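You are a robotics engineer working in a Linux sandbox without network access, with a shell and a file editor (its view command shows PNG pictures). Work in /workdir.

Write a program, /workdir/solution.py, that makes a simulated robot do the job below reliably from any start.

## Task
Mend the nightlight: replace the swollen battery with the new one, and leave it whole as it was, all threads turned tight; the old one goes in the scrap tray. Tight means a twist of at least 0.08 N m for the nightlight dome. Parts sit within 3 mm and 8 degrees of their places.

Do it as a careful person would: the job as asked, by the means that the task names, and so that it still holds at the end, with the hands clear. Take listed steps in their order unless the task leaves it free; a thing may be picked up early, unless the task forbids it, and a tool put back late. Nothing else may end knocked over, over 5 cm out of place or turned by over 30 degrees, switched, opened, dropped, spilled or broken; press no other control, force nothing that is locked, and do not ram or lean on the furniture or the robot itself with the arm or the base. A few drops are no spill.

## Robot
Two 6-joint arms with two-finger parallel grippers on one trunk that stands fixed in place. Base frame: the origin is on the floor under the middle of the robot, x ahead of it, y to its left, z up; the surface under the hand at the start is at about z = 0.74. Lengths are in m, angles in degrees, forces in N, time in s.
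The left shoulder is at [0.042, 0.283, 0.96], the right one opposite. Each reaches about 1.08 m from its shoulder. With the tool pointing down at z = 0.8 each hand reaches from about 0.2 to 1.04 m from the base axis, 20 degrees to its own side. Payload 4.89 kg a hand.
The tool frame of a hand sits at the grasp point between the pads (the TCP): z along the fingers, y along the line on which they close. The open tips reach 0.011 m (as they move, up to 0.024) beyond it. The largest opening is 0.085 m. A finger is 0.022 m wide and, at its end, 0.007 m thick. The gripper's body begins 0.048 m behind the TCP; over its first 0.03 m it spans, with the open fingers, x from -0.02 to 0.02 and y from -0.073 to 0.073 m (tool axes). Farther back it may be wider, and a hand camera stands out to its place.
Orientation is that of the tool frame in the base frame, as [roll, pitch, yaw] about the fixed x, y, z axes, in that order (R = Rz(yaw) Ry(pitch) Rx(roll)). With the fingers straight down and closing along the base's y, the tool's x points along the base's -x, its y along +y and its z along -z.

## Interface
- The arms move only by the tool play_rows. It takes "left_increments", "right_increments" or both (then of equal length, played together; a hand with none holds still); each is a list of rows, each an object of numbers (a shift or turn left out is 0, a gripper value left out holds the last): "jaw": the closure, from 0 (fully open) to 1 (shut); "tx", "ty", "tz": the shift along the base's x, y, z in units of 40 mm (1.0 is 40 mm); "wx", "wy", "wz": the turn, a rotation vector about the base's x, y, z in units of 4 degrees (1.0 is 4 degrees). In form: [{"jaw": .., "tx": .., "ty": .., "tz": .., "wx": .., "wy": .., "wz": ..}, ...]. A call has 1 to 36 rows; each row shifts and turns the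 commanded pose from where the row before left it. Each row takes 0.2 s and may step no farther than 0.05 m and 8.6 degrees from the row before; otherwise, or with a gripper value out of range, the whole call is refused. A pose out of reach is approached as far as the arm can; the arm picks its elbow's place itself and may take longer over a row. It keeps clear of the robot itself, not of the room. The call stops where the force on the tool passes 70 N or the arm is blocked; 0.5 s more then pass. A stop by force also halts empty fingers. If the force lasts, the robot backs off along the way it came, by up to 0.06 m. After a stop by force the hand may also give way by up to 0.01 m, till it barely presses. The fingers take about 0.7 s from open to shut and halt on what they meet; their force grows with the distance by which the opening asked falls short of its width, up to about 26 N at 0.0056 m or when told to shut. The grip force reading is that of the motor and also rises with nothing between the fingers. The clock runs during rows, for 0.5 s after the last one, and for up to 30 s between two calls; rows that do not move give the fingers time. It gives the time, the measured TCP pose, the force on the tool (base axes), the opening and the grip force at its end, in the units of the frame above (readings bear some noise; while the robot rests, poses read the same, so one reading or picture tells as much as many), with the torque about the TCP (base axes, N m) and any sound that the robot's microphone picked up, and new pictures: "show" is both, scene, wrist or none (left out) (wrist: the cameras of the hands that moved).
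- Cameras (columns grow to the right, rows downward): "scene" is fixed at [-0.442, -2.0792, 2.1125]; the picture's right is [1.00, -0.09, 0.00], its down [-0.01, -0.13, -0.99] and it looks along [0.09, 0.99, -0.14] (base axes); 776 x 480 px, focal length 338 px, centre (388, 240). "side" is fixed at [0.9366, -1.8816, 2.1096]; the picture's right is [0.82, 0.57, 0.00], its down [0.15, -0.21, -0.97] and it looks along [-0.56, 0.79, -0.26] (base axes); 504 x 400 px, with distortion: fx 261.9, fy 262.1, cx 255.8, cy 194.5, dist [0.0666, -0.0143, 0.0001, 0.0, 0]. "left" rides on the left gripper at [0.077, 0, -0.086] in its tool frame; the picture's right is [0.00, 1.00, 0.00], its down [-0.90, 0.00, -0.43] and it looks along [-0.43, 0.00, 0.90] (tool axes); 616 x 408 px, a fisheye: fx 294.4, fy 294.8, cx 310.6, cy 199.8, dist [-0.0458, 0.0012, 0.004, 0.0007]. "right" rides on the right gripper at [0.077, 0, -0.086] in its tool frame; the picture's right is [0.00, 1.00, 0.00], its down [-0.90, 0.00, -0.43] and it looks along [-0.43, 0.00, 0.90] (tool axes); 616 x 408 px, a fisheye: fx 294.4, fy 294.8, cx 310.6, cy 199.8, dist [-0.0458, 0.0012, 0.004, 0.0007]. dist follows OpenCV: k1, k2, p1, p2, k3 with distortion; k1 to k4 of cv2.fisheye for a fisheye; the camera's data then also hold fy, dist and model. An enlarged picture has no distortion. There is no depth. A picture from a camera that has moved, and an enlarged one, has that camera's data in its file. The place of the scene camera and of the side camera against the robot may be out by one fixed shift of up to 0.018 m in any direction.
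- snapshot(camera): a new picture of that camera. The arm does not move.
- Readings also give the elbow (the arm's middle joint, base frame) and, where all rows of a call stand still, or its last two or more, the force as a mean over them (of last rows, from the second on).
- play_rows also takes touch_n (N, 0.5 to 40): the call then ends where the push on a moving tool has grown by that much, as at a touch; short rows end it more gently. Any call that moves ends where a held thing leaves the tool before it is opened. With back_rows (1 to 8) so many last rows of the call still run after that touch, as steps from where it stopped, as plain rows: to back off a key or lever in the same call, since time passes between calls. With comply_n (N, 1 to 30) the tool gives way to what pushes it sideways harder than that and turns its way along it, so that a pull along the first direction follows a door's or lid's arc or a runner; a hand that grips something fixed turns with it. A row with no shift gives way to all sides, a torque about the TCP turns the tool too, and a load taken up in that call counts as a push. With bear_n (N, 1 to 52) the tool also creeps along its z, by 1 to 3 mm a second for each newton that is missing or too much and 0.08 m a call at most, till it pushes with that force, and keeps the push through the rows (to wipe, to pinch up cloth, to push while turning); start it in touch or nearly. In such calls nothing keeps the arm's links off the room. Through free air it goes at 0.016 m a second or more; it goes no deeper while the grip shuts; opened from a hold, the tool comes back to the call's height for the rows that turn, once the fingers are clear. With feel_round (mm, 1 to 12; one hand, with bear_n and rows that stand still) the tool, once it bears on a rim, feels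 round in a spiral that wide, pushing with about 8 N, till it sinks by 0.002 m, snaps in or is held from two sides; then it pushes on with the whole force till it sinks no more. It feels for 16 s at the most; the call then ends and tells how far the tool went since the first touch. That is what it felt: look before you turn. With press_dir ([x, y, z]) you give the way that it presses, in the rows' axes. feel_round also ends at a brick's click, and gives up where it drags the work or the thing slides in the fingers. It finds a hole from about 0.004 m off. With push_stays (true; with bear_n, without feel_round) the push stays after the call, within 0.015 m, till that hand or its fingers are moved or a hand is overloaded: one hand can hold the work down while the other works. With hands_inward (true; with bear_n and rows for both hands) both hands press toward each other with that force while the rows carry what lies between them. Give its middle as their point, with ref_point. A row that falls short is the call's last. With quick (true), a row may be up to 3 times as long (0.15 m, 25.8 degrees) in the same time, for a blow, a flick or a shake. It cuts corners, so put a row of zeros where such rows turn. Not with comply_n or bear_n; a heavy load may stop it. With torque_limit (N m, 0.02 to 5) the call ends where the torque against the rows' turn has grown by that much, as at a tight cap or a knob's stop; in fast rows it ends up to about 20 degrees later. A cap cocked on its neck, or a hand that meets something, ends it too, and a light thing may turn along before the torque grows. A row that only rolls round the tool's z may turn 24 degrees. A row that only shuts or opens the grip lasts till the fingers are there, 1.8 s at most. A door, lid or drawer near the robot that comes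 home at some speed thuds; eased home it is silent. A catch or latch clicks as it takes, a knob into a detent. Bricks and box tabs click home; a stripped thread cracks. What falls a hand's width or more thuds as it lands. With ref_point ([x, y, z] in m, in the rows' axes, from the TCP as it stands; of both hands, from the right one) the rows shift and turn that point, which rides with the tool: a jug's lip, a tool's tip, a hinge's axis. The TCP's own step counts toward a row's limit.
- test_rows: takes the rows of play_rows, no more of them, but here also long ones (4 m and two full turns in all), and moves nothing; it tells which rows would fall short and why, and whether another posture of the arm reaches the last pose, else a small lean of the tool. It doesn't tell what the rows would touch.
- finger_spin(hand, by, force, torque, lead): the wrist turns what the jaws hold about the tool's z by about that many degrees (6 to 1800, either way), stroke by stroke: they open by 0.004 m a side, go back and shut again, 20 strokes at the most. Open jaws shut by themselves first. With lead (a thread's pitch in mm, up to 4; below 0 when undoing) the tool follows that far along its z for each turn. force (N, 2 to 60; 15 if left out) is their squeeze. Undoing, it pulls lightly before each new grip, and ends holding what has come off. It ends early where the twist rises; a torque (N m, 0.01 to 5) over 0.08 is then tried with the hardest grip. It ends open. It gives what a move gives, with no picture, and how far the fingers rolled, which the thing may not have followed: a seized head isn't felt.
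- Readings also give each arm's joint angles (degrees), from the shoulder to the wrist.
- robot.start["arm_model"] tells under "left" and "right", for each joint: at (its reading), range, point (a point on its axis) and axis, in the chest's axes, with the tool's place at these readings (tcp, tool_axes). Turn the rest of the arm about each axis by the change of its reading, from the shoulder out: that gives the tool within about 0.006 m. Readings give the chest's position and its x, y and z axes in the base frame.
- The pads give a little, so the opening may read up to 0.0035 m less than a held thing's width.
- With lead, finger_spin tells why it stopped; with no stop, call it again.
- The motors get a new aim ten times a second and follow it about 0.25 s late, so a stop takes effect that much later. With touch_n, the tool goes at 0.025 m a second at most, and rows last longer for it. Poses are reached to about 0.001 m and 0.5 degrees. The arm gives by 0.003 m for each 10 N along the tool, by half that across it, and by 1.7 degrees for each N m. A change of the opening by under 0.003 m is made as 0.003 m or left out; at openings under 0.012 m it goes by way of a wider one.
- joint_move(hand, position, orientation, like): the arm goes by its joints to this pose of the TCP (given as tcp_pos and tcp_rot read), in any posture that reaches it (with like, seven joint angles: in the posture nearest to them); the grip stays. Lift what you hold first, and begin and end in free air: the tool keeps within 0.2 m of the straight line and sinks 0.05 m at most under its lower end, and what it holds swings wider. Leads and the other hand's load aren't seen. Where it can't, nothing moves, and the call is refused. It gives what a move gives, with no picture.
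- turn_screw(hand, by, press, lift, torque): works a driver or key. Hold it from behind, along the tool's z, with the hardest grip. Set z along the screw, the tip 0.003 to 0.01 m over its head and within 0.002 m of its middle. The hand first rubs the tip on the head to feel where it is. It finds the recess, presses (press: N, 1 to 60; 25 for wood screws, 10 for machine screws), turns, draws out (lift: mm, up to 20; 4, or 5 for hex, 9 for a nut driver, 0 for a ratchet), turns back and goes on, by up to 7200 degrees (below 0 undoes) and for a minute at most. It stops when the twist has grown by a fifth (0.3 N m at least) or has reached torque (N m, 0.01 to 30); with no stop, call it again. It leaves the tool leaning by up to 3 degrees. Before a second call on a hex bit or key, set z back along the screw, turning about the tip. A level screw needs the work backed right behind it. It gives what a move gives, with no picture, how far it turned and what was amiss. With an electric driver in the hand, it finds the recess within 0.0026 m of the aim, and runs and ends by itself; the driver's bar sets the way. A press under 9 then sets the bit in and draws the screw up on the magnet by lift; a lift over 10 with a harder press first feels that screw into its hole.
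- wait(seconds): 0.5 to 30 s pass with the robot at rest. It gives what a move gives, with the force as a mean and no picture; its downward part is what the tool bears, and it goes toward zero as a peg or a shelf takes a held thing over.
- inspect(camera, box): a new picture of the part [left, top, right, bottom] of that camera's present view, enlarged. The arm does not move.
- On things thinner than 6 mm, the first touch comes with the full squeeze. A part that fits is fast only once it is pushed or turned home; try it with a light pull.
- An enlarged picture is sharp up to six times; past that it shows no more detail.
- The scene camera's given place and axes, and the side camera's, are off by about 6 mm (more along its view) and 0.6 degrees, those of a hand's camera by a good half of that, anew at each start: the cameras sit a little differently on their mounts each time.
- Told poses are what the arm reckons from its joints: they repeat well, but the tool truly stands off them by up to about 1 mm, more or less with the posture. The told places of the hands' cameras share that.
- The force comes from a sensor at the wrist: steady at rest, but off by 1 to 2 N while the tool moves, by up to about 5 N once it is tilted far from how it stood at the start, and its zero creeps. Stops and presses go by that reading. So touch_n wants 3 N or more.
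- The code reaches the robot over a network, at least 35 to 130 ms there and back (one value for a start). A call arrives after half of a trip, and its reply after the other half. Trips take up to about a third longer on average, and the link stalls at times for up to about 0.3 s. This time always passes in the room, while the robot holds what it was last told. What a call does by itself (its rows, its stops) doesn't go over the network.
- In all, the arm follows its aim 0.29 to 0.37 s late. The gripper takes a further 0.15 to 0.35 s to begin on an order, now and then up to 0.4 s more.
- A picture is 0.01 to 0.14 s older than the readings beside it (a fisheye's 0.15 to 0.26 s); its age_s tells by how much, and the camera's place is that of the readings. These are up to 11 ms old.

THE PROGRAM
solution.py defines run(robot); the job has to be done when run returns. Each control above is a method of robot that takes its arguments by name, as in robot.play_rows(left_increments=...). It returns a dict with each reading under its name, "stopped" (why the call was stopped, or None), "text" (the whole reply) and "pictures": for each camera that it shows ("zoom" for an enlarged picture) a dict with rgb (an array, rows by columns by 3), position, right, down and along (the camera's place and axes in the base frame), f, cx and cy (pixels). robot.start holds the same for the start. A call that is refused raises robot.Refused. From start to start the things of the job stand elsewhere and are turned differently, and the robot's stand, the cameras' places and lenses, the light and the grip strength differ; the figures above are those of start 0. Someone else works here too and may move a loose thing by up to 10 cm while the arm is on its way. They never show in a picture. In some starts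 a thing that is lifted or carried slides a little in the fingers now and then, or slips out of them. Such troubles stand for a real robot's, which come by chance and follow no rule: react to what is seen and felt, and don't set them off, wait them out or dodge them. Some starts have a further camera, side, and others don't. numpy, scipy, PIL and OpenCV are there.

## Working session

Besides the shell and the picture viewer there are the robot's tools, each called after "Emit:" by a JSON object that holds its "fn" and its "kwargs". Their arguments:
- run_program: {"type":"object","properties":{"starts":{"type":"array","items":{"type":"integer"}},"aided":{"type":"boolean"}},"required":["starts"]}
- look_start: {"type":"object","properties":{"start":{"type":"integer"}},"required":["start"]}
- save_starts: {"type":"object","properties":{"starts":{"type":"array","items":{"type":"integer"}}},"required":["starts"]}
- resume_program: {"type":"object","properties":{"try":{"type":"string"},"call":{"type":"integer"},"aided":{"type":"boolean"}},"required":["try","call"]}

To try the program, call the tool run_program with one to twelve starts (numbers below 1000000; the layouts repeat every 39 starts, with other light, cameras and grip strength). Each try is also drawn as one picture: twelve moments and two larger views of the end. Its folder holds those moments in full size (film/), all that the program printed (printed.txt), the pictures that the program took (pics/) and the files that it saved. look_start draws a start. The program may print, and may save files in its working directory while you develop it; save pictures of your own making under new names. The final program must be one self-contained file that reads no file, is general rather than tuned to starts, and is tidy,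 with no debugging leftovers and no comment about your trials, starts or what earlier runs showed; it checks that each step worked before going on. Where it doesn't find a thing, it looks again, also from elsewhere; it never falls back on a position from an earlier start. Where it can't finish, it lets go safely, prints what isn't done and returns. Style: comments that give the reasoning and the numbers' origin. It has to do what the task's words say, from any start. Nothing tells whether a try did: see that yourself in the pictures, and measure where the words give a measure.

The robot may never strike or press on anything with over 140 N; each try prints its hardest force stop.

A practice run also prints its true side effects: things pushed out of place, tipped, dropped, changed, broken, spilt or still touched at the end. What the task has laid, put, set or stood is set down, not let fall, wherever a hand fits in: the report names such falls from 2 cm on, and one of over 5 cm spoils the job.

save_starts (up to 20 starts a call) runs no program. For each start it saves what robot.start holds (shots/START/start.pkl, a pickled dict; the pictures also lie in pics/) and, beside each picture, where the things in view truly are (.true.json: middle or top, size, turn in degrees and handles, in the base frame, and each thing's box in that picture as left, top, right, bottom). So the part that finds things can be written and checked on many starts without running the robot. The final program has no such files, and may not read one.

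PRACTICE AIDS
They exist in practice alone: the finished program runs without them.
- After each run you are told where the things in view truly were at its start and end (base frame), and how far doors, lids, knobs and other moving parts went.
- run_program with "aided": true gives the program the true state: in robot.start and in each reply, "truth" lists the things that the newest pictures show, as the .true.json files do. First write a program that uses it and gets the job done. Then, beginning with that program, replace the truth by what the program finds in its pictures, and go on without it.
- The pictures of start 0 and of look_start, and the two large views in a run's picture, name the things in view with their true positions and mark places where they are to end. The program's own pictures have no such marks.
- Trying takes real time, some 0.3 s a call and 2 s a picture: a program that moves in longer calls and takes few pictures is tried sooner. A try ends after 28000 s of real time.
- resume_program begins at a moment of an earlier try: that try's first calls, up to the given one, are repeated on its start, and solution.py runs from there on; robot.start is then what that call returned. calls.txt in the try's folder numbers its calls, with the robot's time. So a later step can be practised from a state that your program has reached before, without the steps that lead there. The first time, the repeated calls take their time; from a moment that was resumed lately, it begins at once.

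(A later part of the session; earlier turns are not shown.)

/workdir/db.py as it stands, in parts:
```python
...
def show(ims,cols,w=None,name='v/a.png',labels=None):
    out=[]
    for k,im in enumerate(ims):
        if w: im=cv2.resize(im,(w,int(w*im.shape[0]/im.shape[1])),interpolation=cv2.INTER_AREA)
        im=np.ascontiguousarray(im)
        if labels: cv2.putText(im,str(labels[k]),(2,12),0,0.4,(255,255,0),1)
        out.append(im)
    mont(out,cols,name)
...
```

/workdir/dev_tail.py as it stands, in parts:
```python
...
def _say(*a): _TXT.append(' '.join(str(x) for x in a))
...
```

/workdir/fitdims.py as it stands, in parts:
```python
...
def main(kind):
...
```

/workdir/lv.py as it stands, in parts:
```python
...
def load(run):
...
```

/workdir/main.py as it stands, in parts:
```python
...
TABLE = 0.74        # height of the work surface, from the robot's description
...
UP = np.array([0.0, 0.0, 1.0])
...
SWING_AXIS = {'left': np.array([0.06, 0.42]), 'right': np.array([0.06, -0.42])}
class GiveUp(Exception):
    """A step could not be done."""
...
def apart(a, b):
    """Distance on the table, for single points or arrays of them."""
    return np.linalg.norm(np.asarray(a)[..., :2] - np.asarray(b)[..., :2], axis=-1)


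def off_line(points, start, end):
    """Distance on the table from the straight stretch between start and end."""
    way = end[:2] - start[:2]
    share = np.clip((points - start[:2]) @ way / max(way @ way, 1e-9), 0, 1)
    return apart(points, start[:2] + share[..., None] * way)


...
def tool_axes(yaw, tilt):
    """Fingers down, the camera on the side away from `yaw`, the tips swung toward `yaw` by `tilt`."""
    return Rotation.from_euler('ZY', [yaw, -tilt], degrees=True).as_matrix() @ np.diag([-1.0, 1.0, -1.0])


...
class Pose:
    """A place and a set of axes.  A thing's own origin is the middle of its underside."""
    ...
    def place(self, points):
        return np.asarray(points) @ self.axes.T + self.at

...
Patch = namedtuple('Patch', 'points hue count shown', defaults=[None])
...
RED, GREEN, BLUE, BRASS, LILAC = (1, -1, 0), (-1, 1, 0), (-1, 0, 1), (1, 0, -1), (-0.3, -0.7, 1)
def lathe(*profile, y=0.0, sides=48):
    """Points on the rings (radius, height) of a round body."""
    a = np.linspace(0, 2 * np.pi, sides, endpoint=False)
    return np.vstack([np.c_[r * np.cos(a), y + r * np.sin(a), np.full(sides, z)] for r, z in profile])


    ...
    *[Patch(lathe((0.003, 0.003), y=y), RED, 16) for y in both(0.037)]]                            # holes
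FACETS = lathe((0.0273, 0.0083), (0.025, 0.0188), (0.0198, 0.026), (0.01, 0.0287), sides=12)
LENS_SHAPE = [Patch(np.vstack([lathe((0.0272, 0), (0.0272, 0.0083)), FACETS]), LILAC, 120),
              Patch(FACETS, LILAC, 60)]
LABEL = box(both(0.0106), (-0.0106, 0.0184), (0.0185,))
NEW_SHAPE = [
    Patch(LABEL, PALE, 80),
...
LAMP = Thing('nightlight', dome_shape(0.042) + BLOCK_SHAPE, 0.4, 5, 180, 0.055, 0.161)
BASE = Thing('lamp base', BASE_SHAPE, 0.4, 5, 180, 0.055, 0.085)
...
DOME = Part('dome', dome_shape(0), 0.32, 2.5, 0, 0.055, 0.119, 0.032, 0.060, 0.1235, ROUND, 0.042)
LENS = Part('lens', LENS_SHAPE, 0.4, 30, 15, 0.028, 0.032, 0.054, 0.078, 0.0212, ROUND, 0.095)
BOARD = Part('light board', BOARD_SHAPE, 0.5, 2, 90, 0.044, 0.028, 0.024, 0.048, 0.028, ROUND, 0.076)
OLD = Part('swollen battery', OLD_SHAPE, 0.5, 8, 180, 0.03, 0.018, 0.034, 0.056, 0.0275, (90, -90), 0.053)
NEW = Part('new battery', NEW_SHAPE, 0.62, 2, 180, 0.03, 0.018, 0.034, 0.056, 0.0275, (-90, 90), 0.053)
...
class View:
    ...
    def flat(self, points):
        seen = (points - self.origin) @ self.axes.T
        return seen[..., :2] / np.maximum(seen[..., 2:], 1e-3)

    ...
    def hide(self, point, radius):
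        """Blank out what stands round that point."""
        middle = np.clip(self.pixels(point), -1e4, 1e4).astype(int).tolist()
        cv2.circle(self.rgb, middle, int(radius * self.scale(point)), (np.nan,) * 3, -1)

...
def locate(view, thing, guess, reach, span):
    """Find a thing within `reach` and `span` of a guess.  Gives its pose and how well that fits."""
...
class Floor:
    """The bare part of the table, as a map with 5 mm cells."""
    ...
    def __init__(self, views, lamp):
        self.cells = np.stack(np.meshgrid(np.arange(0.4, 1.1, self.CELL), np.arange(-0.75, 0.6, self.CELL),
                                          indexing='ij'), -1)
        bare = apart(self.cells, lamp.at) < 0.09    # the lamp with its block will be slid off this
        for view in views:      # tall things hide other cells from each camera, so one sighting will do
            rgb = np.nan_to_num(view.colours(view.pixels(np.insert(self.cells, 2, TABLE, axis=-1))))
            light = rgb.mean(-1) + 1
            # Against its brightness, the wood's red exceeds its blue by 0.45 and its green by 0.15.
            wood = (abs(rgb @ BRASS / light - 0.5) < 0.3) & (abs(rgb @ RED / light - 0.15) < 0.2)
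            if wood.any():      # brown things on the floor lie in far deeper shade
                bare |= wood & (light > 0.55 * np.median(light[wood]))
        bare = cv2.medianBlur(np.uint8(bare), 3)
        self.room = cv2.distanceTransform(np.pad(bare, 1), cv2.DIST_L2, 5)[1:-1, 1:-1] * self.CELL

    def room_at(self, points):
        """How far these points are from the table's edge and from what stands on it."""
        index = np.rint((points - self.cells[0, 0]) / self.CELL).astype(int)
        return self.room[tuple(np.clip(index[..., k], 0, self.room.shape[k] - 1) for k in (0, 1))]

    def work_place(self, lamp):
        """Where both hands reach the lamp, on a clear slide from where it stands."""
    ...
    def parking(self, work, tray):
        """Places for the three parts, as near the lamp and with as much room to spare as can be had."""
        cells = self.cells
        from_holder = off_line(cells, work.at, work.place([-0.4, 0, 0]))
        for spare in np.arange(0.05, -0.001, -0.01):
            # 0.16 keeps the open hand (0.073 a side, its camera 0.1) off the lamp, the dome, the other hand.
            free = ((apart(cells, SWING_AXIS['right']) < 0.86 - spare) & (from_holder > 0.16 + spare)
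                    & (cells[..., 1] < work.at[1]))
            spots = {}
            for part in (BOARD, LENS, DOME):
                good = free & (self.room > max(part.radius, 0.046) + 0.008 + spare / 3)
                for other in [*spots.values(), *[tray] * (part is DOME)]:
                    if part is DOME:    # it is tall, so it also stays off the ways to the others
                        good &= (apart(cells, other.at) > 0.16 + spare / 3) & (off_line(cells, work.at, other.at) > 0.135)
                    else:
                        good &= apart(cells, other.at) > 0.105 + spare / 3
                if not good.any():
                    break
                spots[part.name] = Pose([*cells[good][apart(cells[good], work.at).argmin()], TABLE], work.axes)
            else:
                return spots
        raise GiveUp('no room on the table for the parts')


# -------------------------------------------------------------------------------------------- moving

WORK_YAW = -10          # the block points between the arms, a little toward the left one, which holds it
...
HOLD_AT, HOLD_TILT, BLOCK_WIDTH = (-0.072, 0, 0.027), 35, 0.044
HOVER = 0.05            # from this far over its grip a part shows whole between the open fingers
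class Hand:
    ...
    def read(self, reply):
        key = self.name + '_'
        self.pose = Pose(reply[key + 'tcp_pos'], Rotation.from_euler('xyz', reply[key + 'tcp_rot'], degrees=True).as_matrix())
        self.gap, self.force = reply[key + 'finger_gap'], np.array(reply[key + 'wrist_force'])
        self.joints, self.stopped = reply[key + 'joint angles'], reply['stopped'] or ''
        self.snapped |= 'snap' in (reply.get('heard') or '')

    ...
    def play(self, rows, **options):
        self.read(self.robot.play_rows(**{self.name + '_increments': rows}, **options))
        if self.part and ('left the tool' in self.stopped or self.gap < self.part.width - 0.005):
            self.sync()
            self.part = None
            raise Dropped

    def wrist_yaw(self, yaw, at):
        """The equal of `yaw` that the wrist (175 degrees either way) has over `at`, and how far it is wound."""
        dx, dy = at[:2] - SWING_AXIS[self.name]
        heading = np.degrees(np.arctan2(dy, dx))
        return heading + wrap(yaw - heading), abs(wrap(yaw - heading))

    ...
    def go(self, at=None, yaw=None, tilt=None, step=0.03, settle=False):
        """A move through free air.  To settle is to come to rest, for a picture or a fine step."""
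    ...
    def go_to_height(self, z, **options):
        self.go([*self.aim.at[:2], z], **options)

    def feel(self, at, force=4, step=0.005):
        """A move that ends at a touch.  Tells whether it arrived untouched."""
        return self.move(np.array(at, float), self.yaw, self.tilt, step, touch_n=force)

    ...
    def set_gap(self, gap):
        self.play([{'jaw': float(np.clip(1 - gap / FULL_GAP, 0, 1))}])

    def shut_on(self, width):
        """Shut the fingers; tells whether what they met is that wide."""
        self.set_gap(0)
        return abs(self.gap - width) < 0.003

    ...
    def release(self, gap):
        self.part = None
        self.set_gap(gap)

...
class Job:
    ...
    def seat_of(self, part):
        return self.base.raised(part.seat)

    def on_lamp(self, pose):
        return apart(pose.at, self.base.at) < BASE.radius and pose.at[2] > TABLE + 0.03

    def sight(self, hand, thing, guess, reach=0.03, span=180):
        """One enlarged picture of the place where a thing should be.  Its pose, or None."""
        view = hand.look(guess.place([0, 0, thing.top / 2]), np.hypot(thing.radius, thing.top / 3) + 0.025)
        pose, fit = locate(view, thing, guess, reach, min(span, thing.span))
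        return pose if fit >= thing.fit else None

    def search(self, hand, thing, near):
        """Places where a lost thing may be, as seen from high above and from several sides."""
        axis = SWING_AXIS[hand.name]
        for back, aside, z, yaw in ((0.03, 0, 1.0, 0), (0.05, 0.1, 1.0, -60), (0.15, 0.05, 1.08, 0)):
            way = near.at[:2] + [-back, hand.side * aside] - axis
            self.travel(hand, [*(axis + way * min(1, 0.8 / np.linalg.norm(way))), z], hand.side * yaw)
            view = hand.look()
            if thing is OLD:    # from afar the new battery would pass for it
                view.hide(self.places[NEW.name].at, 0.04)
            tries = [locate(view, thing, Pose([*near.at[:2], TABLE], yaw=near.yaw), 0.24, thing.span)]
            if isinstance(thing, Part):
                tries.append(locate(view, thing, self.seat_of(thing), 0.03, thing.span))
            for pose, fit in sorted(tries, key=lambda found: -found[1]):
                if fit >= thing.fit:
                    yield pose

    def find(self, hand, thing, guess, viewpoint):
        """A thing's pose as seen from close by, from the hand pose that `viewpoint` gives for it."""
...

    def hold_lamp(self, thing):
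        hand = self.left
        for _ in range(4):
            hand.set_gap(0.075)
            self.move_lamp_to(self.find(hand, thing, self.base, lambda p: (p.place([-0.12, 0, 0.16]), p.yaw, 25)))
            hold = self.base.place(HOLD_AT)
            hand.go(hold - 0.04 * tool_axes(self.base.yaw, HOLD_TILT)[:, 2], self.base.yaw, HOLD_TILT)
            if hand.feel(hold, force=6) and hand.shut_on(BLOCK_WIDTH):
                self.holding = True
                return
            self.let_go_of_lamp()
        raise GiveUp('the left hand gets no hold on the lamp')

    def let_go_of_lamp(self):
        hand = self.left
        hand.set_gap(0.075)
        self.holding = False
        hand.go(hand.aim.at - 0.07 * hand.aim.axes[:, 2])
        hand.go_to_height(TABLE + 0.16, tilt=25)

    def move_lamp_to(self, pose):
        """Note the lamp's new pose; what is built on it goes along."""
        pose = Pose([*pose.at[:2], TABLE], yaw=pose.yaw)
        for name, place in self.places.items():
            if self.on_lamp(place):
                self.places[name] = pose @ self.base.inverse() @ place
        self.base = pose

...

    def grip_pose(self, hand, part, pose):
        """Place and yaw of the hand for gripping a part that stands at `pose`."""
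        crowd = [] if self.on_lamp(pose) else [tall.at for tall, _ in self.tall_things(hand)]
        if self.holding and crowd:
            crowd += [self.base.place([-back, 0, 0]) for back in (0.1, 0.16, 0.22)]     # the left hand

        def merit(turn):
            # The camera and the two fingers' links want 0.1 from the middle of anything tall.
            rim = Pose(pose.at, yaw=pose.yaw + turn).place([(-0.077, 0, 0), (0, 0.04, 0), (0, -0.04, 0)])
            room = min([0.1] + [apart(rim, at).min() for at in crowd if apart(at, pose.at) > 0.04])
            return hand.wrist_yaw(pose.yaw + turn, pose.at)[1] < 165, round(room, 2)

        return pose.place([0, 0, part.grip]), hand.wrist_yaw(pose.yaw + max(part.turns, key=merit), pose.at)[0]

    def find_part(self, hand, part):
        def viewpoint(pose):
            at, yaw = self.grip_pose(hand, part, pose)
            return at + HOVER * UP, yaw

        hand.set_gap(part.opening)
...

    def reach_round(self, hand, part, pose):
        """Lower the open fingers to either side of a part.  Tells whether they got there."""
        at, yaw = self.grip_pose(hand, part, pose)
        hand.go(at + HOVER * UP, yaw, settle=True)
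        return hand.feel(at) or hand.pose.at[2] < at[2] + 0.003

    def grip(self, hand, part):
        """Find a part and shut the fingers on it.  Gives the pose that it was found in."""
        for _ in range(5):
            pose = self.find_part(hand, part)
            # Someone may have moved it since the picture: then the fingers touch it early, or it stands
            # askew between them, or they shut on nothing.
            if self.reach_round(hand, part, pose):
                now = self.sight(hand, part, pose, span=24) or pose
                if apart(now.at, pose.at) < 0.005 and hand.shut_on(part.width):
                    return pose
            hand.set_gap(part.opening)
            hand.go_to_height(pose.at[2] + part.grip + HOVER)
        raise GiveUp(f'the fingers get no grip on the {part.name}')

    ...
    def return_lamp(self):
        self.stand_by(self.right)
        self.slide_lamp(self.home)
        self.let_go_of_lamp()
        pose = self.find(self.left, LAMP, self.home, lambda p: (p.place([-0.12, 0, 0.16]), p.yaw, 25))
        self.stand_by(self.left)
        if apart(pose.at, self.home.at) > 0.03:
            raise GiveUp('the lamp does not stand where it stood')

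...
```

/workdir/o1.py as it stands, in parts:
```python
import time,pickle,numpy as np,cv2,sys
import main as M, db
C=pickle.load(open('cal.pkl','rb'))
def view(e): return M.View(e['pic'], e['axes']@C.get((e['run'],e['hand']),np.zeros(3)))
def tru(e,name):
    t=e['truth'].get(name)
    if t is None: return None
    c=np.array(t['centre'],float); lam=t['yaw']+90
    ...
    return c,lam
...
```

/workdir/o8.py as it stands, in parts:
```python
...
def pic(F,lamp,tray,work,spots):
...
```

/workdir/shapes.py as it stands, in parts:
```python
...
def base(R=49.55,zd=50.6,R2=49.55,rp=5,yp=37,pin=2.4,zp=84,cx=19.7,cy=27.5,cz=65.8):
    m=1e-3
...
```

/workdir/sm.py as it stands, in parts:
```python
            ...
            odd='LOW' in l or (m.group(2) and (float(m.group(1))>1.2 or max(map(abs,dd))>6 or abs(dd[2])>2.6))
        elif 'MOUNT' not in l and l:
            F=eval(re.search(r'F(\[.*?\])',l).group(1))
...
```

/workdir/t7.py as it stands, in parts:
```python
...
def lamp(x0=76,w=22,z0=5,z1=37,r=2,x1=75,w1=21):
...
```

```bash
cd /workdir && python3 - <<'E'
s=open('main.py').read()
old=s[s.index("FACETS = lathe"):s.index("LABEL = box")]
new='''FACETS = lathe((0.0273, 0.0083), (0.025, 0.0188), (0.0198, 0.026), (0.01, 0.0287), sides=12)
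LENS_SHAPE = [
    Patch(np.vstack([lathe((0.0272, 0), (0.0272, 0.0083)), FACETS]), LILAC, 120),                  # faint shell
    Patch(np.vstack([lathe((0.0271, 0.0093)), lathe((0.019, 0.0266), sides=12)]), LILAC, 100)]     # bluer core
'''
s=s.replace(old,new).replace("LENS_SHAPE, 0.4, 30","LENS_SHAPE, 0.36, 30")
old='''            tries = [locate(view, thing, Pose([*near.at[:2], TABLE], yaw=near.yaw), 0.24, thing.span)]
            if isinstance(thing, Part):
                tries.append(locate(view, thing, self.seat_of(thing), 0.03, thing.span))
            for pose, fit in sorted(tries, key=lambda found: -found[1]):
                if fit >= thing.fit:
                    yield pose
'''
assert old in s
open('main.py','w').write(s)
E
export OMP_NUM_THREADS=1 OPENBLAS_NUM_THREADS=1; time python3 rg.py 021,022 lens "scrap tray"; python3 - <<'E'
import lv,main as M,glob,numpy as np
# false-positive level: look for each part in close-ups of places where it is not
import collections
D=collections.defaultdict(list)
for run in ('022_start32','022_start37','021_start20'):
    L=lv.load(run)
    for e in L:
        if e['reach']>0.1 or e['thing'].name not in ('light board','lamp base','scrap tray'): continue
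        for part in (M.LENS,M.DOME):
            t=e['truth'].get({'lens':'prism lens','dome':'nightlight dome'}[part.name])
            if M.apart(t['centre'],e['pose'].at)<0.1: continue
            g=M.Pose([*e['pose'].at[:2],M.TABLE+(part.seat if e['pose'].at[2]>0.8 or e['thing'].name=='lamp base' else 0)],yaw=e['pose'].yaw)
            D[part.name,e['thing'].name].append(round(float(M.locate(e['view'],part,g,0.03,part.span)[1]),2))
for k,v in D.items(): print(k,max(v),np.median(v))
E
```

```text
lens             far0 n124 fit 0.58->0.65 min 0.45 xy rms 1.34->1.09 max 8.0->9.0 zmax 8.5->7.1
lens             far1 n  1 fit 1.00->1.00 min 1.00 xy rms 4.38->2.23 max 4.4->2.2 zmax 14.2->0.1
scrap tray       far0 n 40 fit 0.76->0.77 min 0.74 xy rms 0.88->0.88 max 1.8->1.8 zmax 2.9->2.9
scrap tray       far1 n 20 fit 0.95->0.98 min 0.93 xy rms 3.07->2.72 max 5.5->5.0 zmax 8.0->0.3
('021_start20/', 2, 'scrap tray') 1.00->1.00 [ 1.2 -0.4 -3.7] [ 0.5  0.2 -0.2] 0.0
('022_start30/', 2, 'scrap tray') 0.93->0.93 [ 2.4  0.8 -4.1] [ 1.4  1.6 -0.2] 0.0
('022_start32/', 2, 'scrap tray') 0.96->0.96 [ 3.1 -3.3 -6.5] [ 1.1 -1.1 -0.2] 0.0
('022_start35/', 2, 'scrap tray') 0.94->0.94 [ 1.5 -0.9 -8. ] [-1.3  0.9 -0.1] 0.0
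('022_start37/', 2, 'scrap tray') 0.99->0.99 [ 1.6 -5.3 -7.4] [-1.1 -3.3 -0.2] 0.0
('022_start37/', 29, 'lens') 1.00->1.00 [  2.1  -3.8 -14.2] [-1.3 -1.8 -0.1] 0.0
('022_start37/', 31, 'lens') 0.59->0.66 [ 1.4 -6.8 -7.9] [-0.2 -0.8 -0.7] 1.3
('022_start37/', 32, 'lens') 0.51->0.45 [ 6.4  4.8 -6. ] [ 7.   5.5 -7.1] 0.0
('022_start37/', 33, 'lens') 0.54->0.67 [ 5.   4.2 -8.5] [ 0.1 -0.5 -0.8] 0.9
('lens', 'light board') 0.31 0.2
('dome', 'light board') 0.2 0.09
('lens', 'scrap tray') 0.15 0.08
('dome', 'scrap tray') 0.13 0.12
('lens', 'lamp base') 0.65 0.225
('dome', 'lamp base') 0.1 0.07500000000000001
real	0m30.851s
user	0m54.263s
sys	0m1.712s
```

```bash
cd /workdir && cat > mv.py <<'E'
# when did things jump, by the truth in the logs
import pickle,glob,sys,numpy as np
for d in sorted(glob.glob(f'runs/{sys.argv[1]}*')):
    L=pickle.load(open(d+'/log.pkl','rb'))
    for name in sys.argv[2:]:
        last=None
        for k,e in enumerate(L):
            t=e['truth'].get(name)
            if t and (last is None or np.linalg.norm(np.subtract(t['centre'],last))>0.004): print(d,name,'#',k,'call',e['call'],e['thing'],t['centre'],t['yaw'],t['tilt']); last=t['centre']
E
python3 mv.py 022_start32 "nightlight dome"; python3 mv.py 022_start37 "prism lens"; sed -n '/^20[89] /,/SEE #34/p' runs/022_start32/log.txt | cut -c1-130; sed -n '/^18[0-7] /p' runs/022_start37/log.txt | cut -c1-130; grep -il "moved\|someone" runs/022_start3[27]/*.txt
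```

```text
runs/022_start32 nightlight dome # 0 call 10 nightlight [0.911, -0.115, 0.842] -80.0 0
runs/022_start32 nightlight dome # 4 call 25 dome [0.76, 0.041, 0.842] -100.0 0
runs/022_start32 nightlight dome # 6 call 45 lens [0.7, -0.476, 0.799] 48.0 0
runs/022_start32 nightlight dome # 15 call 111 new battery [0.719, -0.53, 0.799] 48.0 0
runs/022_start32 nightlight dome # 39 call 230 dome [0.759, 0.041, 0.94] 49.0 0
runs/022_start32 nightlight dome # 40 call 238 dome [0.759, 0.041, 0.846] 49.0 0
runs/022_start32 nightlight dome # 41 call 247 dome [0.759, 0.041, 0.842] 51.0 0
runs/022_start32 nightlight dome # 42 call 257 nightlight [0.908, -0.114, 0.842] 70.0 0
runs/022_start37 prism lens # 0 call 10 nightlight [0.757, 0.067, 0.851] -133.0 0
runs/022_start37 prism lens # 4 call 25 dome [0.759, 0.04, 0.851] -100.0 0
runs/022_start37 prism lens # 8 call 63 light board [0.695, -0.275, 0.756] -105.0 0
runs/022_start37 prism lens # 28 call 187 lens [0.716, -0.345, 0.756] -99.0 0
runs/022_start37 prism lens # 35 call 210 lens [0.751, 0.043, 0.881] -119.0 0
runs/022_start37 prism lens # 36 call 218 light board [0.759, 0.04, 0.851] -130.0 0
runs/022_start37 prism lens # 44 call 266 nightlight [0.756, 0.067, 0.851] -164.0 0
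208 t419 l put_back.check_hold  [687.9, 52.6, 767.1] g44.0 F[-4.0, -0.0, 1.0]
209 t421 r put_back.measure_lamp.set_gap  [759.4, 40.4, 906.3] g85.1 F[0.0, 1.0, 0.0]
210 t422 r put_back.measure_lamp.find.travel.go  [759.1, 40.4, 955.7] g85.1 F[0.0, 0.0, -0.0]
   SEE #33 light board fit 0.76 at [758.9, 40.8, 815.5] yaw -9.6 lean 0.0 d [-0.2, 0.3, -0.5]
212 t425 r put_back.take.grip.find_part.set_gap  [759.1, 40.4, 955.7] g59.9 F[0.0, 0.0, 0.0]
213 t429 r put_back.take.grip.find_part.find.travel.go  [699.4, -474.6, 914.0] g59.9 F[0.0, 1.0, 0.0]
214 t431 r put_back.take.grip.find_part.find.travel.go  [699.4, -474.2, 914.3] g59.9 F[0.0, 1.0, 0.0]
   SEE #34 dome fit 0.07 LOW at [726.2, -471.9, 739.9] yaw -10.0 lean 0.0 d [26.2, 3.1, -0.1]
180 t340 l put_back.check_hold  [688.0, 53.6, 767.3] g44.0 F[-1.0, -0.0, 2.0]
181 t341 r put_back.measure_lamp.set_gap  [760.7, 40.7, 894.5] g85.2 F[0.0, -0.0, 0.0]
182 t343 r put_back.measure_lamp.find.travel.go  [760.5, 40.8, 906.8] g85.2 F[-0.0, -1.0, -1.0]
184 t344 r put_back.take.grip.find_part.set_gap  [760.5, 40.8, 906.7] g78.4 F[-0.0, -1.0, -1.0]
185 t347 r put_back.take.grip.find_part.find.travel.go  [695.5, -275.3, 881.7] g78.4 F[-0.0, -1.0, 0.0]
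186 t349 r put_back.take.grip.find_part.find.travel.go  [695.7, -274.9, 811.9] g78.4 F[-0.0, -0.0, 0.0]
```

```bash
cd /workdir && python3 - <<'E'
s=open('main.py').read()
def rep(old,new):
    global s
    assert s.count(old)==1,(s.count(old),old)
    s=s.replace(old,new)
rep("LENS_SHAPE, 0.36, 30","LENS_SHAPE, 0.4, 30")
rep('''            if thing is OLD:    # from afar the new battery would pass for it
                view.hide(self.places[NEW.name].at, 0.04)
            tries = [locate(view, thing, Pose([*near.at[:2], TABLE], yaw=near.yaw), 0.24, thing.span)]
            if isinstance(thing, Part):
                tries.append(locate(view, thing, self.seat_of(thing), 0.03, thing.span))
            for pose, fit in sorted(tries, key=lambda found: -found[1]):
                if fit >= thing.fit:
                    yield pose
''','''            if thing is not NEW and not self.on_lamp(self.places[NEW.name]):
                view.hide(self.places[NEW.name].at, 0.04)   # from afar it would pass for the old one, or the lens
            areas = [(Pose([*near.at[:2], TABLE], yaw=near.yaw), 0.24)]
            if isinstance(thing, Part):
                areas.append((self.seat_of(thing), 0.03))
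            tries = [(*locate(view, thing, area, reach, thing.span), area.at[2]) for area, reach in areas]
            for pose, fit, z in sorted(tries, key=lambda found: -found[1]):
                if fit >= thing.fit:
                    yield Pose([*pose.at[:2], z], yaw=pose.yaw)     # height and lean don't show from so far
''')
rep('''good &= (apart(cells, other.at) > 0.16 + spare / 3) & (off_line(cells, work.at, other.at) > 0.135)''',
'''good &= off_line(cells, work.at, other.at) > 0.14 + spare''')
rep('''            self.move_lamp_to(self.find(hand, thing, self.base, lambda p: (p.place([-0.12, 0, 0.16]), p.yaw, 25)))
            hold = self.base.place(HOLD_AT)
            hand.go(hold - 0.04 * tool_axes(self.base.yaw, HOLD_TILT)[:, 2], self.base.yaw, HOLD_TILT)
            if hand.feel(hold, force=6) and hand.shut_on(BLOCK_WIDTH):
''','''            self.move_lamp_to(self.find(hand, thing, self.base, self.over_block))
            hold = self.base.place(HOLD_AT)
            hand.go(self.over_block(self.base)[0], self.base.yaw, HOLD_TILT)
            if (hand.feel(hold - 0.04 * hand.aim.axes[:, 2], force=6) and hand.feel(hold, force=6)
                    and hand.shut_on(BLOCK_WIDTH)):
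''')
rep('''    def hold_lamp(self, thing):
''','''    def over_block(self, lamp):
        """A hand pose that shows the whole lamp, with the fingertips just higher than its knob."""
        return lamp.place([-0.12, 0, LAMP.top + 0.025]), lamp.yaw, 25

    def hold_lamp(self, thing):
''')
rep("hand.go_to_height(TABLE + 0.16, tilt=25)","hand.go(*self.over_block(self.base))")
rep("pose = self.find(self.left, LAMP, self.home, lambda p: (p.place([-0.12, 0, 0.16]), p.yaw, 25))","pose = self.find(self.left, LAMP, self.home, self.over_block)")
rep('''    def grip_pose(self, hand, part, pose):
        """Place and yaw of the hand for gripping a part that stands at `pose`."""
''','''    def grip_pose(self, hand, part, pose, snags=()):
        """Place and yaw of the hand for gripping a part that stands at `pose`.  `snags` are yaws at which
        a finger has met a neighbour."""
''')
rep('''            return hand.wrist_yaw(pose.yaw + turn, pose.at)[1] < 165, round(room, 2)
''','''            untried = all(45 < (pose.yaw + turn - snag) % 180 < 135 for snag in snags)
            return hand.wrist_yaw(pose.yaw + turn, pose.at)[1] < 165, untried, round(room, 2)
''')
rep('''    def reach_round(self, hand, part, pose):''','''    def reach_round(self, hand, part, pose, snags=()):''')
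rep('''        at, yaw = self.grip_pose(hand, part, pose)
        hand.go(at + HOVER * UP, yaw, settle=True)
''','''        at, yaw = self.grip_pose(hand, part, pose, snags)
        hand.go(at + HOVER * UP, yaw, settle=True)
''')
rep('''        for _ in range(5):
            pose = self.find_part(hand, part)
            # Someone may have moved it since the picture: then the fingers touch it early, or it stands
            # askew between them, or they shut on nothing.
            if self.reach_round(hand, part, pose):
                now = self.sight(hand, part, pose, span=24) or pose
                if apart(now.at, pose.at) < 0.005 and hand.shut_on(part.width):
                    return pose
            hand.set_gap(part.opening)
            hand.go_to_height(pose.at[2] + part.grip + HOVER)
''','''        misses = []
        for _ in range(5):
            pose = self.find_part(hand, part)
            # Someone may have moved it since the picture: then the fingers touch it early, or it stands
            # askew between them, or they shut on nothing.  If it has not moved, something was in the way.
            if self.reach_round(hand, part, pose, [yaw for at, yaw in misses if apart(at, pose.at) < 0.005]):
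                now = self.sight(hand, part, pose, span=24) or pose
                if apart(now.at, pose.at) < 0.005 and hand.shut_on(part.width):
                    return pose
            else:
                misses.append((pose.at, hand.yaw))
            hand.set_gap(part.opening)
            hand.go_to_height(pose.at[2] + part.grip + HOVER)
''')
open('main.py','w').write(s)
E
cat > inj_tail.py <<'E'


# ===== fault injection =====
_INJ = {}
def _shift(pose, rng):
    a = rng.uniform(0, 2 * np.pi); d = rng.uniform(0.05, 0.1)
    return Pose(pose.at + [d * np.cos(a), d * np.sin(a), 0], yaw=pose.yaw + rng.uniform(-15, 15))
def _once(key):
    if key in _INJ['todo']: _INJ['todo'].remove(key); _say('   INJECT', key); return True
_survey, _hold, _find_part, _carry, _reach, _snap, _lower = Job.survey, Job.hold_lamp, Job.find_part, Job.carry, Job.reach_round, Job.snap_in, Job.lower_into_lamp
def survey(s):
    rng = _INJ['rng'] = np.random.default_rng(int(abs(s.left.pose.at[0] * 1e4 + s.right.pose.at[1] * 1e7)))
    _INJ['todo'] = [k for k in _MENU if rng.random() < _P]; print('inject', _INJ['todo'])
    _survey(s)
    if _once('tray'): s.tray = _shift(s.tray, rng)
    if _once('new'): s.places[NEW.name] = _shift(s.places[NEW.name], rng)
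def hold_lamp(s, thing):
    if _once('lamp ' + thing.name): s.move_lamp_to(_shift(s.base, _INJ['rng']))
    _hold(s, thing)
def find_part(s, hand, part):
    if part is BOARD and not s.on_lamp(s.places[part.name]) and _once('board'): s.places[part.name] = _shift(s.places[part.name], _INJ['rng'])
    return _find_part(s, hand, part)
def carry(s, hand, target):
    part = hand.part; up = s.on_lamp(target)
    if part is NEW and _once('lamp battery'):
        s.move_lamp_to(_shift(s.base, _INJ['rng'])); target = s.seat_of(NEW)
    if apart(hand.aim.at, target.at) > 0.17 and _once(f"drop {part.name} {'in' if up else 'out'}"):
        way = (target.at - hand.aim.at); way /= np.linalg.norm(way[:2])
        mid = hand.aim.at + 0.03 * way if up else target.at - 0.03 * way
        _carry(s, hand, Pose([*mid[:2], TABLE], target.axes))
        hand.play([{'jaw': 0.0, 'tx': way[0] / 4, 'ty': way[1] / 4}] * 3 + [{'jaw': 1.0}])
        hand.play([{'jaw': 1.0}])
    if apart(hand.aim.at, target.at) < 0.01 and not up or apart(hand.aim.at, s.base.at) < 0.01 and not up and _once(f"drop {part.name} lamp"):
        if apart(hand.aim.at, s.base.at) < 0.01: hand.play([{'jaw': 0.0}]); hand.play([{'jaw': 1.0}])
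    _carry(s, hand, target)
def reach_round(s, hand, part, pose, snags=()):
    if not s.on_lamp(pose) and _once('snag ' + part.name): return False
    return _reach(s, hand, part, pose, snags)
def snap_in(s, hand, target):
    if _once('deaf ' + hand.part.name):
        part = hand.part; hand.bear(8); hand.release(part.opening); hand.part = part; b = hand.bear; n = [0]
        def bear(f, **o):
            n[0] += 1
            if n[0] > 1: b(f, **o)
        hand.bear = bear
        try: return _snap(s, hand, target)
        finally: del hand.bear
    _snap(s, hand, target)
Job.survey, Job.hold_lamp, Job.find_part, Job.carry, Job.reach_round, Job.snap_in = survey, hold_lamp, find_part, carry, reach_round, snap_in
_MENU = ['tray', 'new', 'lamp nightlight', 'lamp lamp base', 'lamp battery', 'board', 'snag lens', 'snag light board', 'snag dome', 'deaf new battery', 'deaf light board',
         'drop dome out', 'drop lens out', 'drop swollen battery out', 'drop light board in', 'drop new battery in', 'drop light board lamp', 'drop lens lamp', 'drop swollen battery lamp']
_P = 0.4
E
cat > mk.sh <<'E'
#!/bin/bash
cd /workdir
case "$1" in clean) cp main.py solution.py;; inj) cat main.py dev_tail.py inj_tail.py > solution.py;; *) cat main.py dev_tail.py > solution.py;; esac
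python3 -c "import solution"; wc -l solution.py
E
sed -i "s/elif 'MOUNT' not in l and l:/elif 'INJECT' in l: odd=True\n        elif 'MOUNT' not in l and l:/" sm.py; ./mk.sh inj; sed -n 1,40p o8.py
```

```text
1170 solution.py
import numpy as np,cv2,sys,pickle,json,glob
import main as M, db
from o1 import view,tru
def pic(F,lamp,tray,work,spots):
    im=np.uint8(np.clip(F.room/0.14,0,1)*200+55*(F.room>0))[...,None].repeat(3,-1)
    k=1; im=np.ascontiguousarray(im)
    def px(p): return tuple(np.int32(np.rint((p[:2]-F.cells[0,0])/F.CELL))[::-1].tolist())
    cv2.circle(im,px(lamp.at),10,(255,0,0),1); cv2.circle(im,px(tray.at),3,(255,0,0),-1)
    if work is not None:
        cv2.circle(im,px(work.at),10,(0,160,0),1)
    for n,p in (spots or {}).items(): cv2.circle(im,px(p.at),{'dome':10,'lens':5}.get(n,9),{'dome':(200,0,200),'lens':(0,100,255)}.get(n,(0,255,0)),-1)
    return im[::-1,::-1]
def one(views,lamp,tray,name):
    F=M.Floor(views,lamp); work=spots=None
    try:
        work=F.work_place(lamp); spots=F.parking(work,tray)
    except M.GiveUp as g: print(name,g)
    return pic(F,lamp,tray,work,spots)
if __name__=='__main__':
    ims=[];lab=[];V={}
    for e in db.entries(tags=['survey']):
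        if e['i']>1: continue
        V.setdefault(e['run'],[]).append(view(e))
        if e['i']==1:
            found=[]
            for thing,y,z in ((M.LAMP,0.04,M.TABLE),(M.NEW,0.28,M.TABLE+0.004),(M.TRAY,-0.28,M.TABLE)):
                tries=[M.locate(v,thing,M.Pose([0.78,y,z]),0.27,thing.span) for v in V[e['run']]]
                found.append(max(tries,key=lambda t:t[1])); print(e['run'],thing.name,[(np.round(p.at,3).tolist(),round(p.yaw),round(float(f),2)) for p,f in tries]) if M.apart(tries[0][0].at,tries[1][0].at)>0.01 else None
            ims.append(one(V[e['run']],found[0][0],found[2][0],e['run'])); lab.append(e['run'])
    db.show(ims,4,380,labels=lab)
```

```bash
cd /workdir && cat > o9.py <<'E'
import glob,sys,numpy as np,main as M,lv,db
from o8 import pic
ims=[];lab=[]
for d in [d for r in sys.argv[1].split(',') for d in sorted(glob.glob(f'runs/{r}*'))]:
    L=lv.load(d.split('/')[1]+'/'); far=[e for e in L[:8] if e['reach']>0.25]
    lamp=[e['pose'] for e in far if e['thing'] is M.LAMP][-1]; tray=[e['pose'] for e in far if e['thing'] is M.TRAY][-1]
    F=M.Floor([e['view'] for e in far],lamp); w=F.work_place(lamp); sp=F.parking(w,tray)
    ims.append(np.ascontiguousarray(pic(F,lamp,tray,w,sp))); lab.append(d.split('start')[1]+' %.2f %.2f'%(M.apart(sp['dome'].at,sp['lens'].at),F.room_at(sp['dome'].at[:2])))
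db.show(ims,6,256,labels=lab)
E
python3 o9.py 020,021,022
```

```text
(no output)
```

View /workdir/v/a.png

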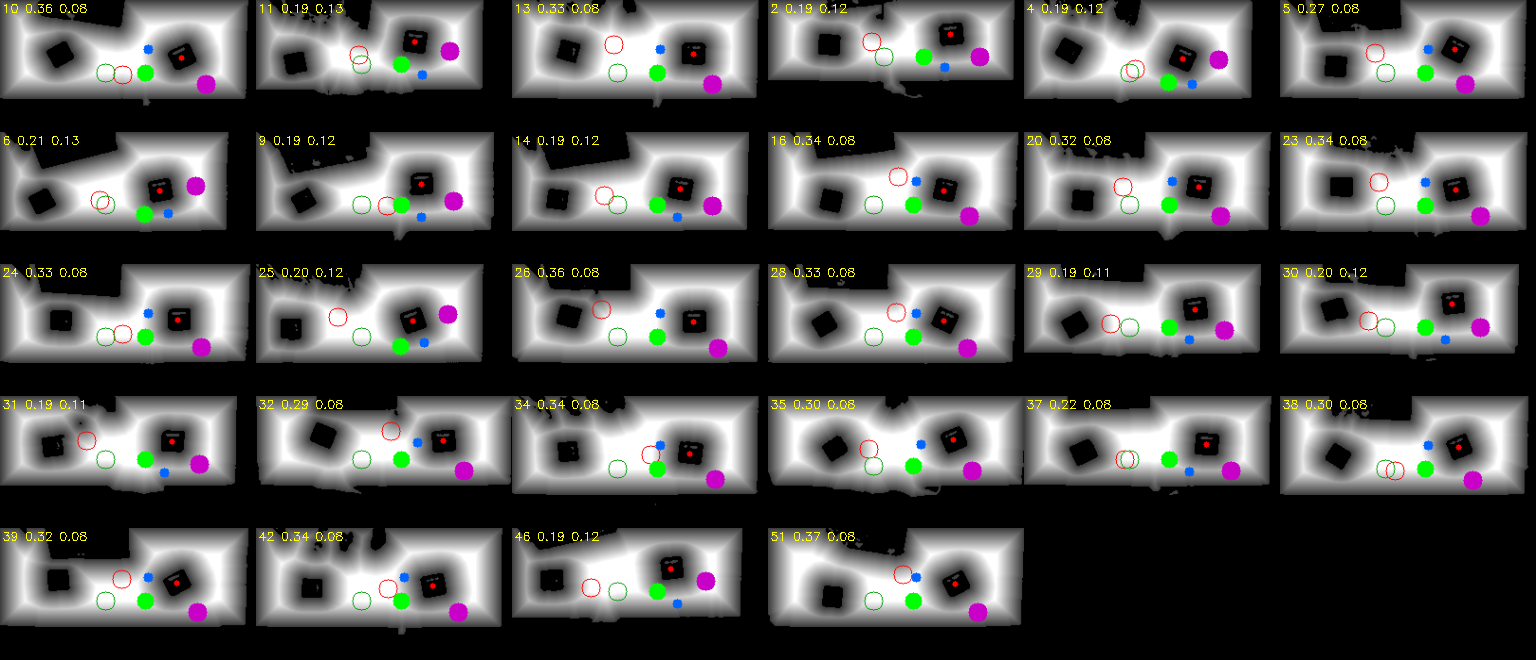

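```bash
cd /workdir && python3 - <<'E'
s=open('main.py').read()
old=s[s.index("    def room_at(self, points):"):s.index("# -------------------------------------------------------------------------------------------- moving")]
new='''    def room_on_way(self, start):
        """For each cell, the least room along the straight way to it from `start`."""
        ways = np.linspace(self.cells, np.broadcast_to(start[:2], self.cells.shape), 25)
        index = np.clip(np.rint((ways - self.cells[0, 0]) / self.CELL).astype(int), 0, np.subtract(self.room.shape, 1))
        return self.room[index[..., 0], index[..., 1]].min(0)

    def best(self, good, merit):
        return [*self.cells[good][merit[good].argmax()], TABLE]

    def work_place(self, lamp):
        """Where both hands reach the lamp, on a clear slide from where it stands."""
        cells = self.cells
        good = ((apart(cells, SWING_AXIS['right']) < 0.84) & (apart(cells, SWING_AXIS['left']) < 0.86)
                & (self.room_on_way(lamp.at) > BASE.radius + 0.006) & (self.room > BASE.radius + 0.03))
        if not good.any():
            raise GiveUp('no room to work on the lamp')
        # Room round it catches a part that slips; a place to the left leaves the right side for parts.
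        merit = np.minimum(self.room, 0.14) - 0.4 * abs(cells[..., 1] - 0.04)
        return Pose(self.best(good, merit), yaw=WORK_YAW)

    def parking(self, work, tray):
        """Places for the three parts, with as much room to spare as can be had."""
        cells = self.cells
        from_holder = off_line(cells, work.at, work.place([-0.4, 0, 0]))
        # Near the lamp is good, and so is a way over bare table, where a part that slips lands flat.
        merit = 3 * np.minimum(self.room_on_way(work.at), DOME.radius + 0.01) - apart(cells, work.at)
        for spare in np.arange(0.05, -0.001, -0.01):
            # 0.16 keeps the open hand (0.073 a side, its camera 0.1) off the lamp, the dome, the other hand.
            free = ((apart(cells, SWING_AXIS['right']) < 0.86 - spare) & (from_holder > 0.16 + spare)
                    & (cells[..., 1] < work.at[1]))
            spots = {}
            for part in (BOARD, LENS, DOME):
                good = free & (self.room > max(part.radius, 0.046) + 0.008 + spare / 3)
                for other in [*spots.values(), *[tray] * (part is DOME)]:
                    good &= apart(cells, other.at) > (0.16 if part is DOME else 0.105) + spare / 3
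                    if part is DOME:    # it is tall, so it also stays off the ways to the others
                        good &= off_line(cells, work.at, other.at) > 0.135
                if not good.any():
                    break
                spots[part.name] = Pose(self.best(good, merit), work.axes)
            else:
                return spots
        raise GiveUp('no room on the table for the parts')


'''
s=s.replace(old,new)
s=s.replace('''        self.room = cv2.distanceTransform(''','''        # How far each cell is from the table's edge and from what stands on it.
        self.room = cv2.distanceTransform(''')
open('main.py','w').write(s)
s=open('o9.py').read()
s=s.replace("M.apart(sp['dome'].at,sp['lens'].at),F.room_at(sp['dome'].at[:2])","M.apart(sp['dome'].at,sp['lens'].at),F.room_on_way(w.at)[M.apart(F.cells,sp['dome'].at)<1e-4][0]")
open('o9.py','w').write(s)
E
time python3 o9.py 020,021,022
```

```text
real	0m18.818s
user	0m18.474s
sys	0m0.515s
```

View /workdir/v/a.png

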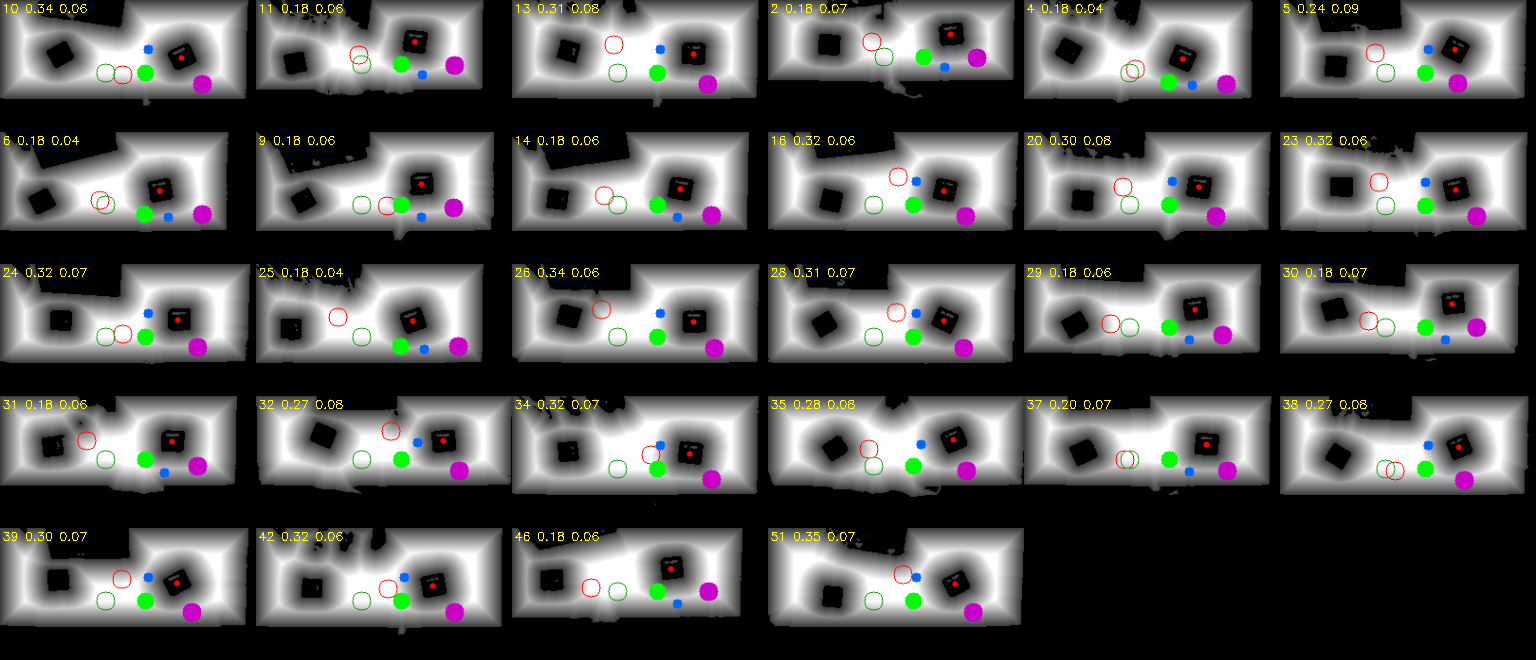

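```bash
cd /workdir && ./mk.sh inj
```

```text
1175 solution.py
```

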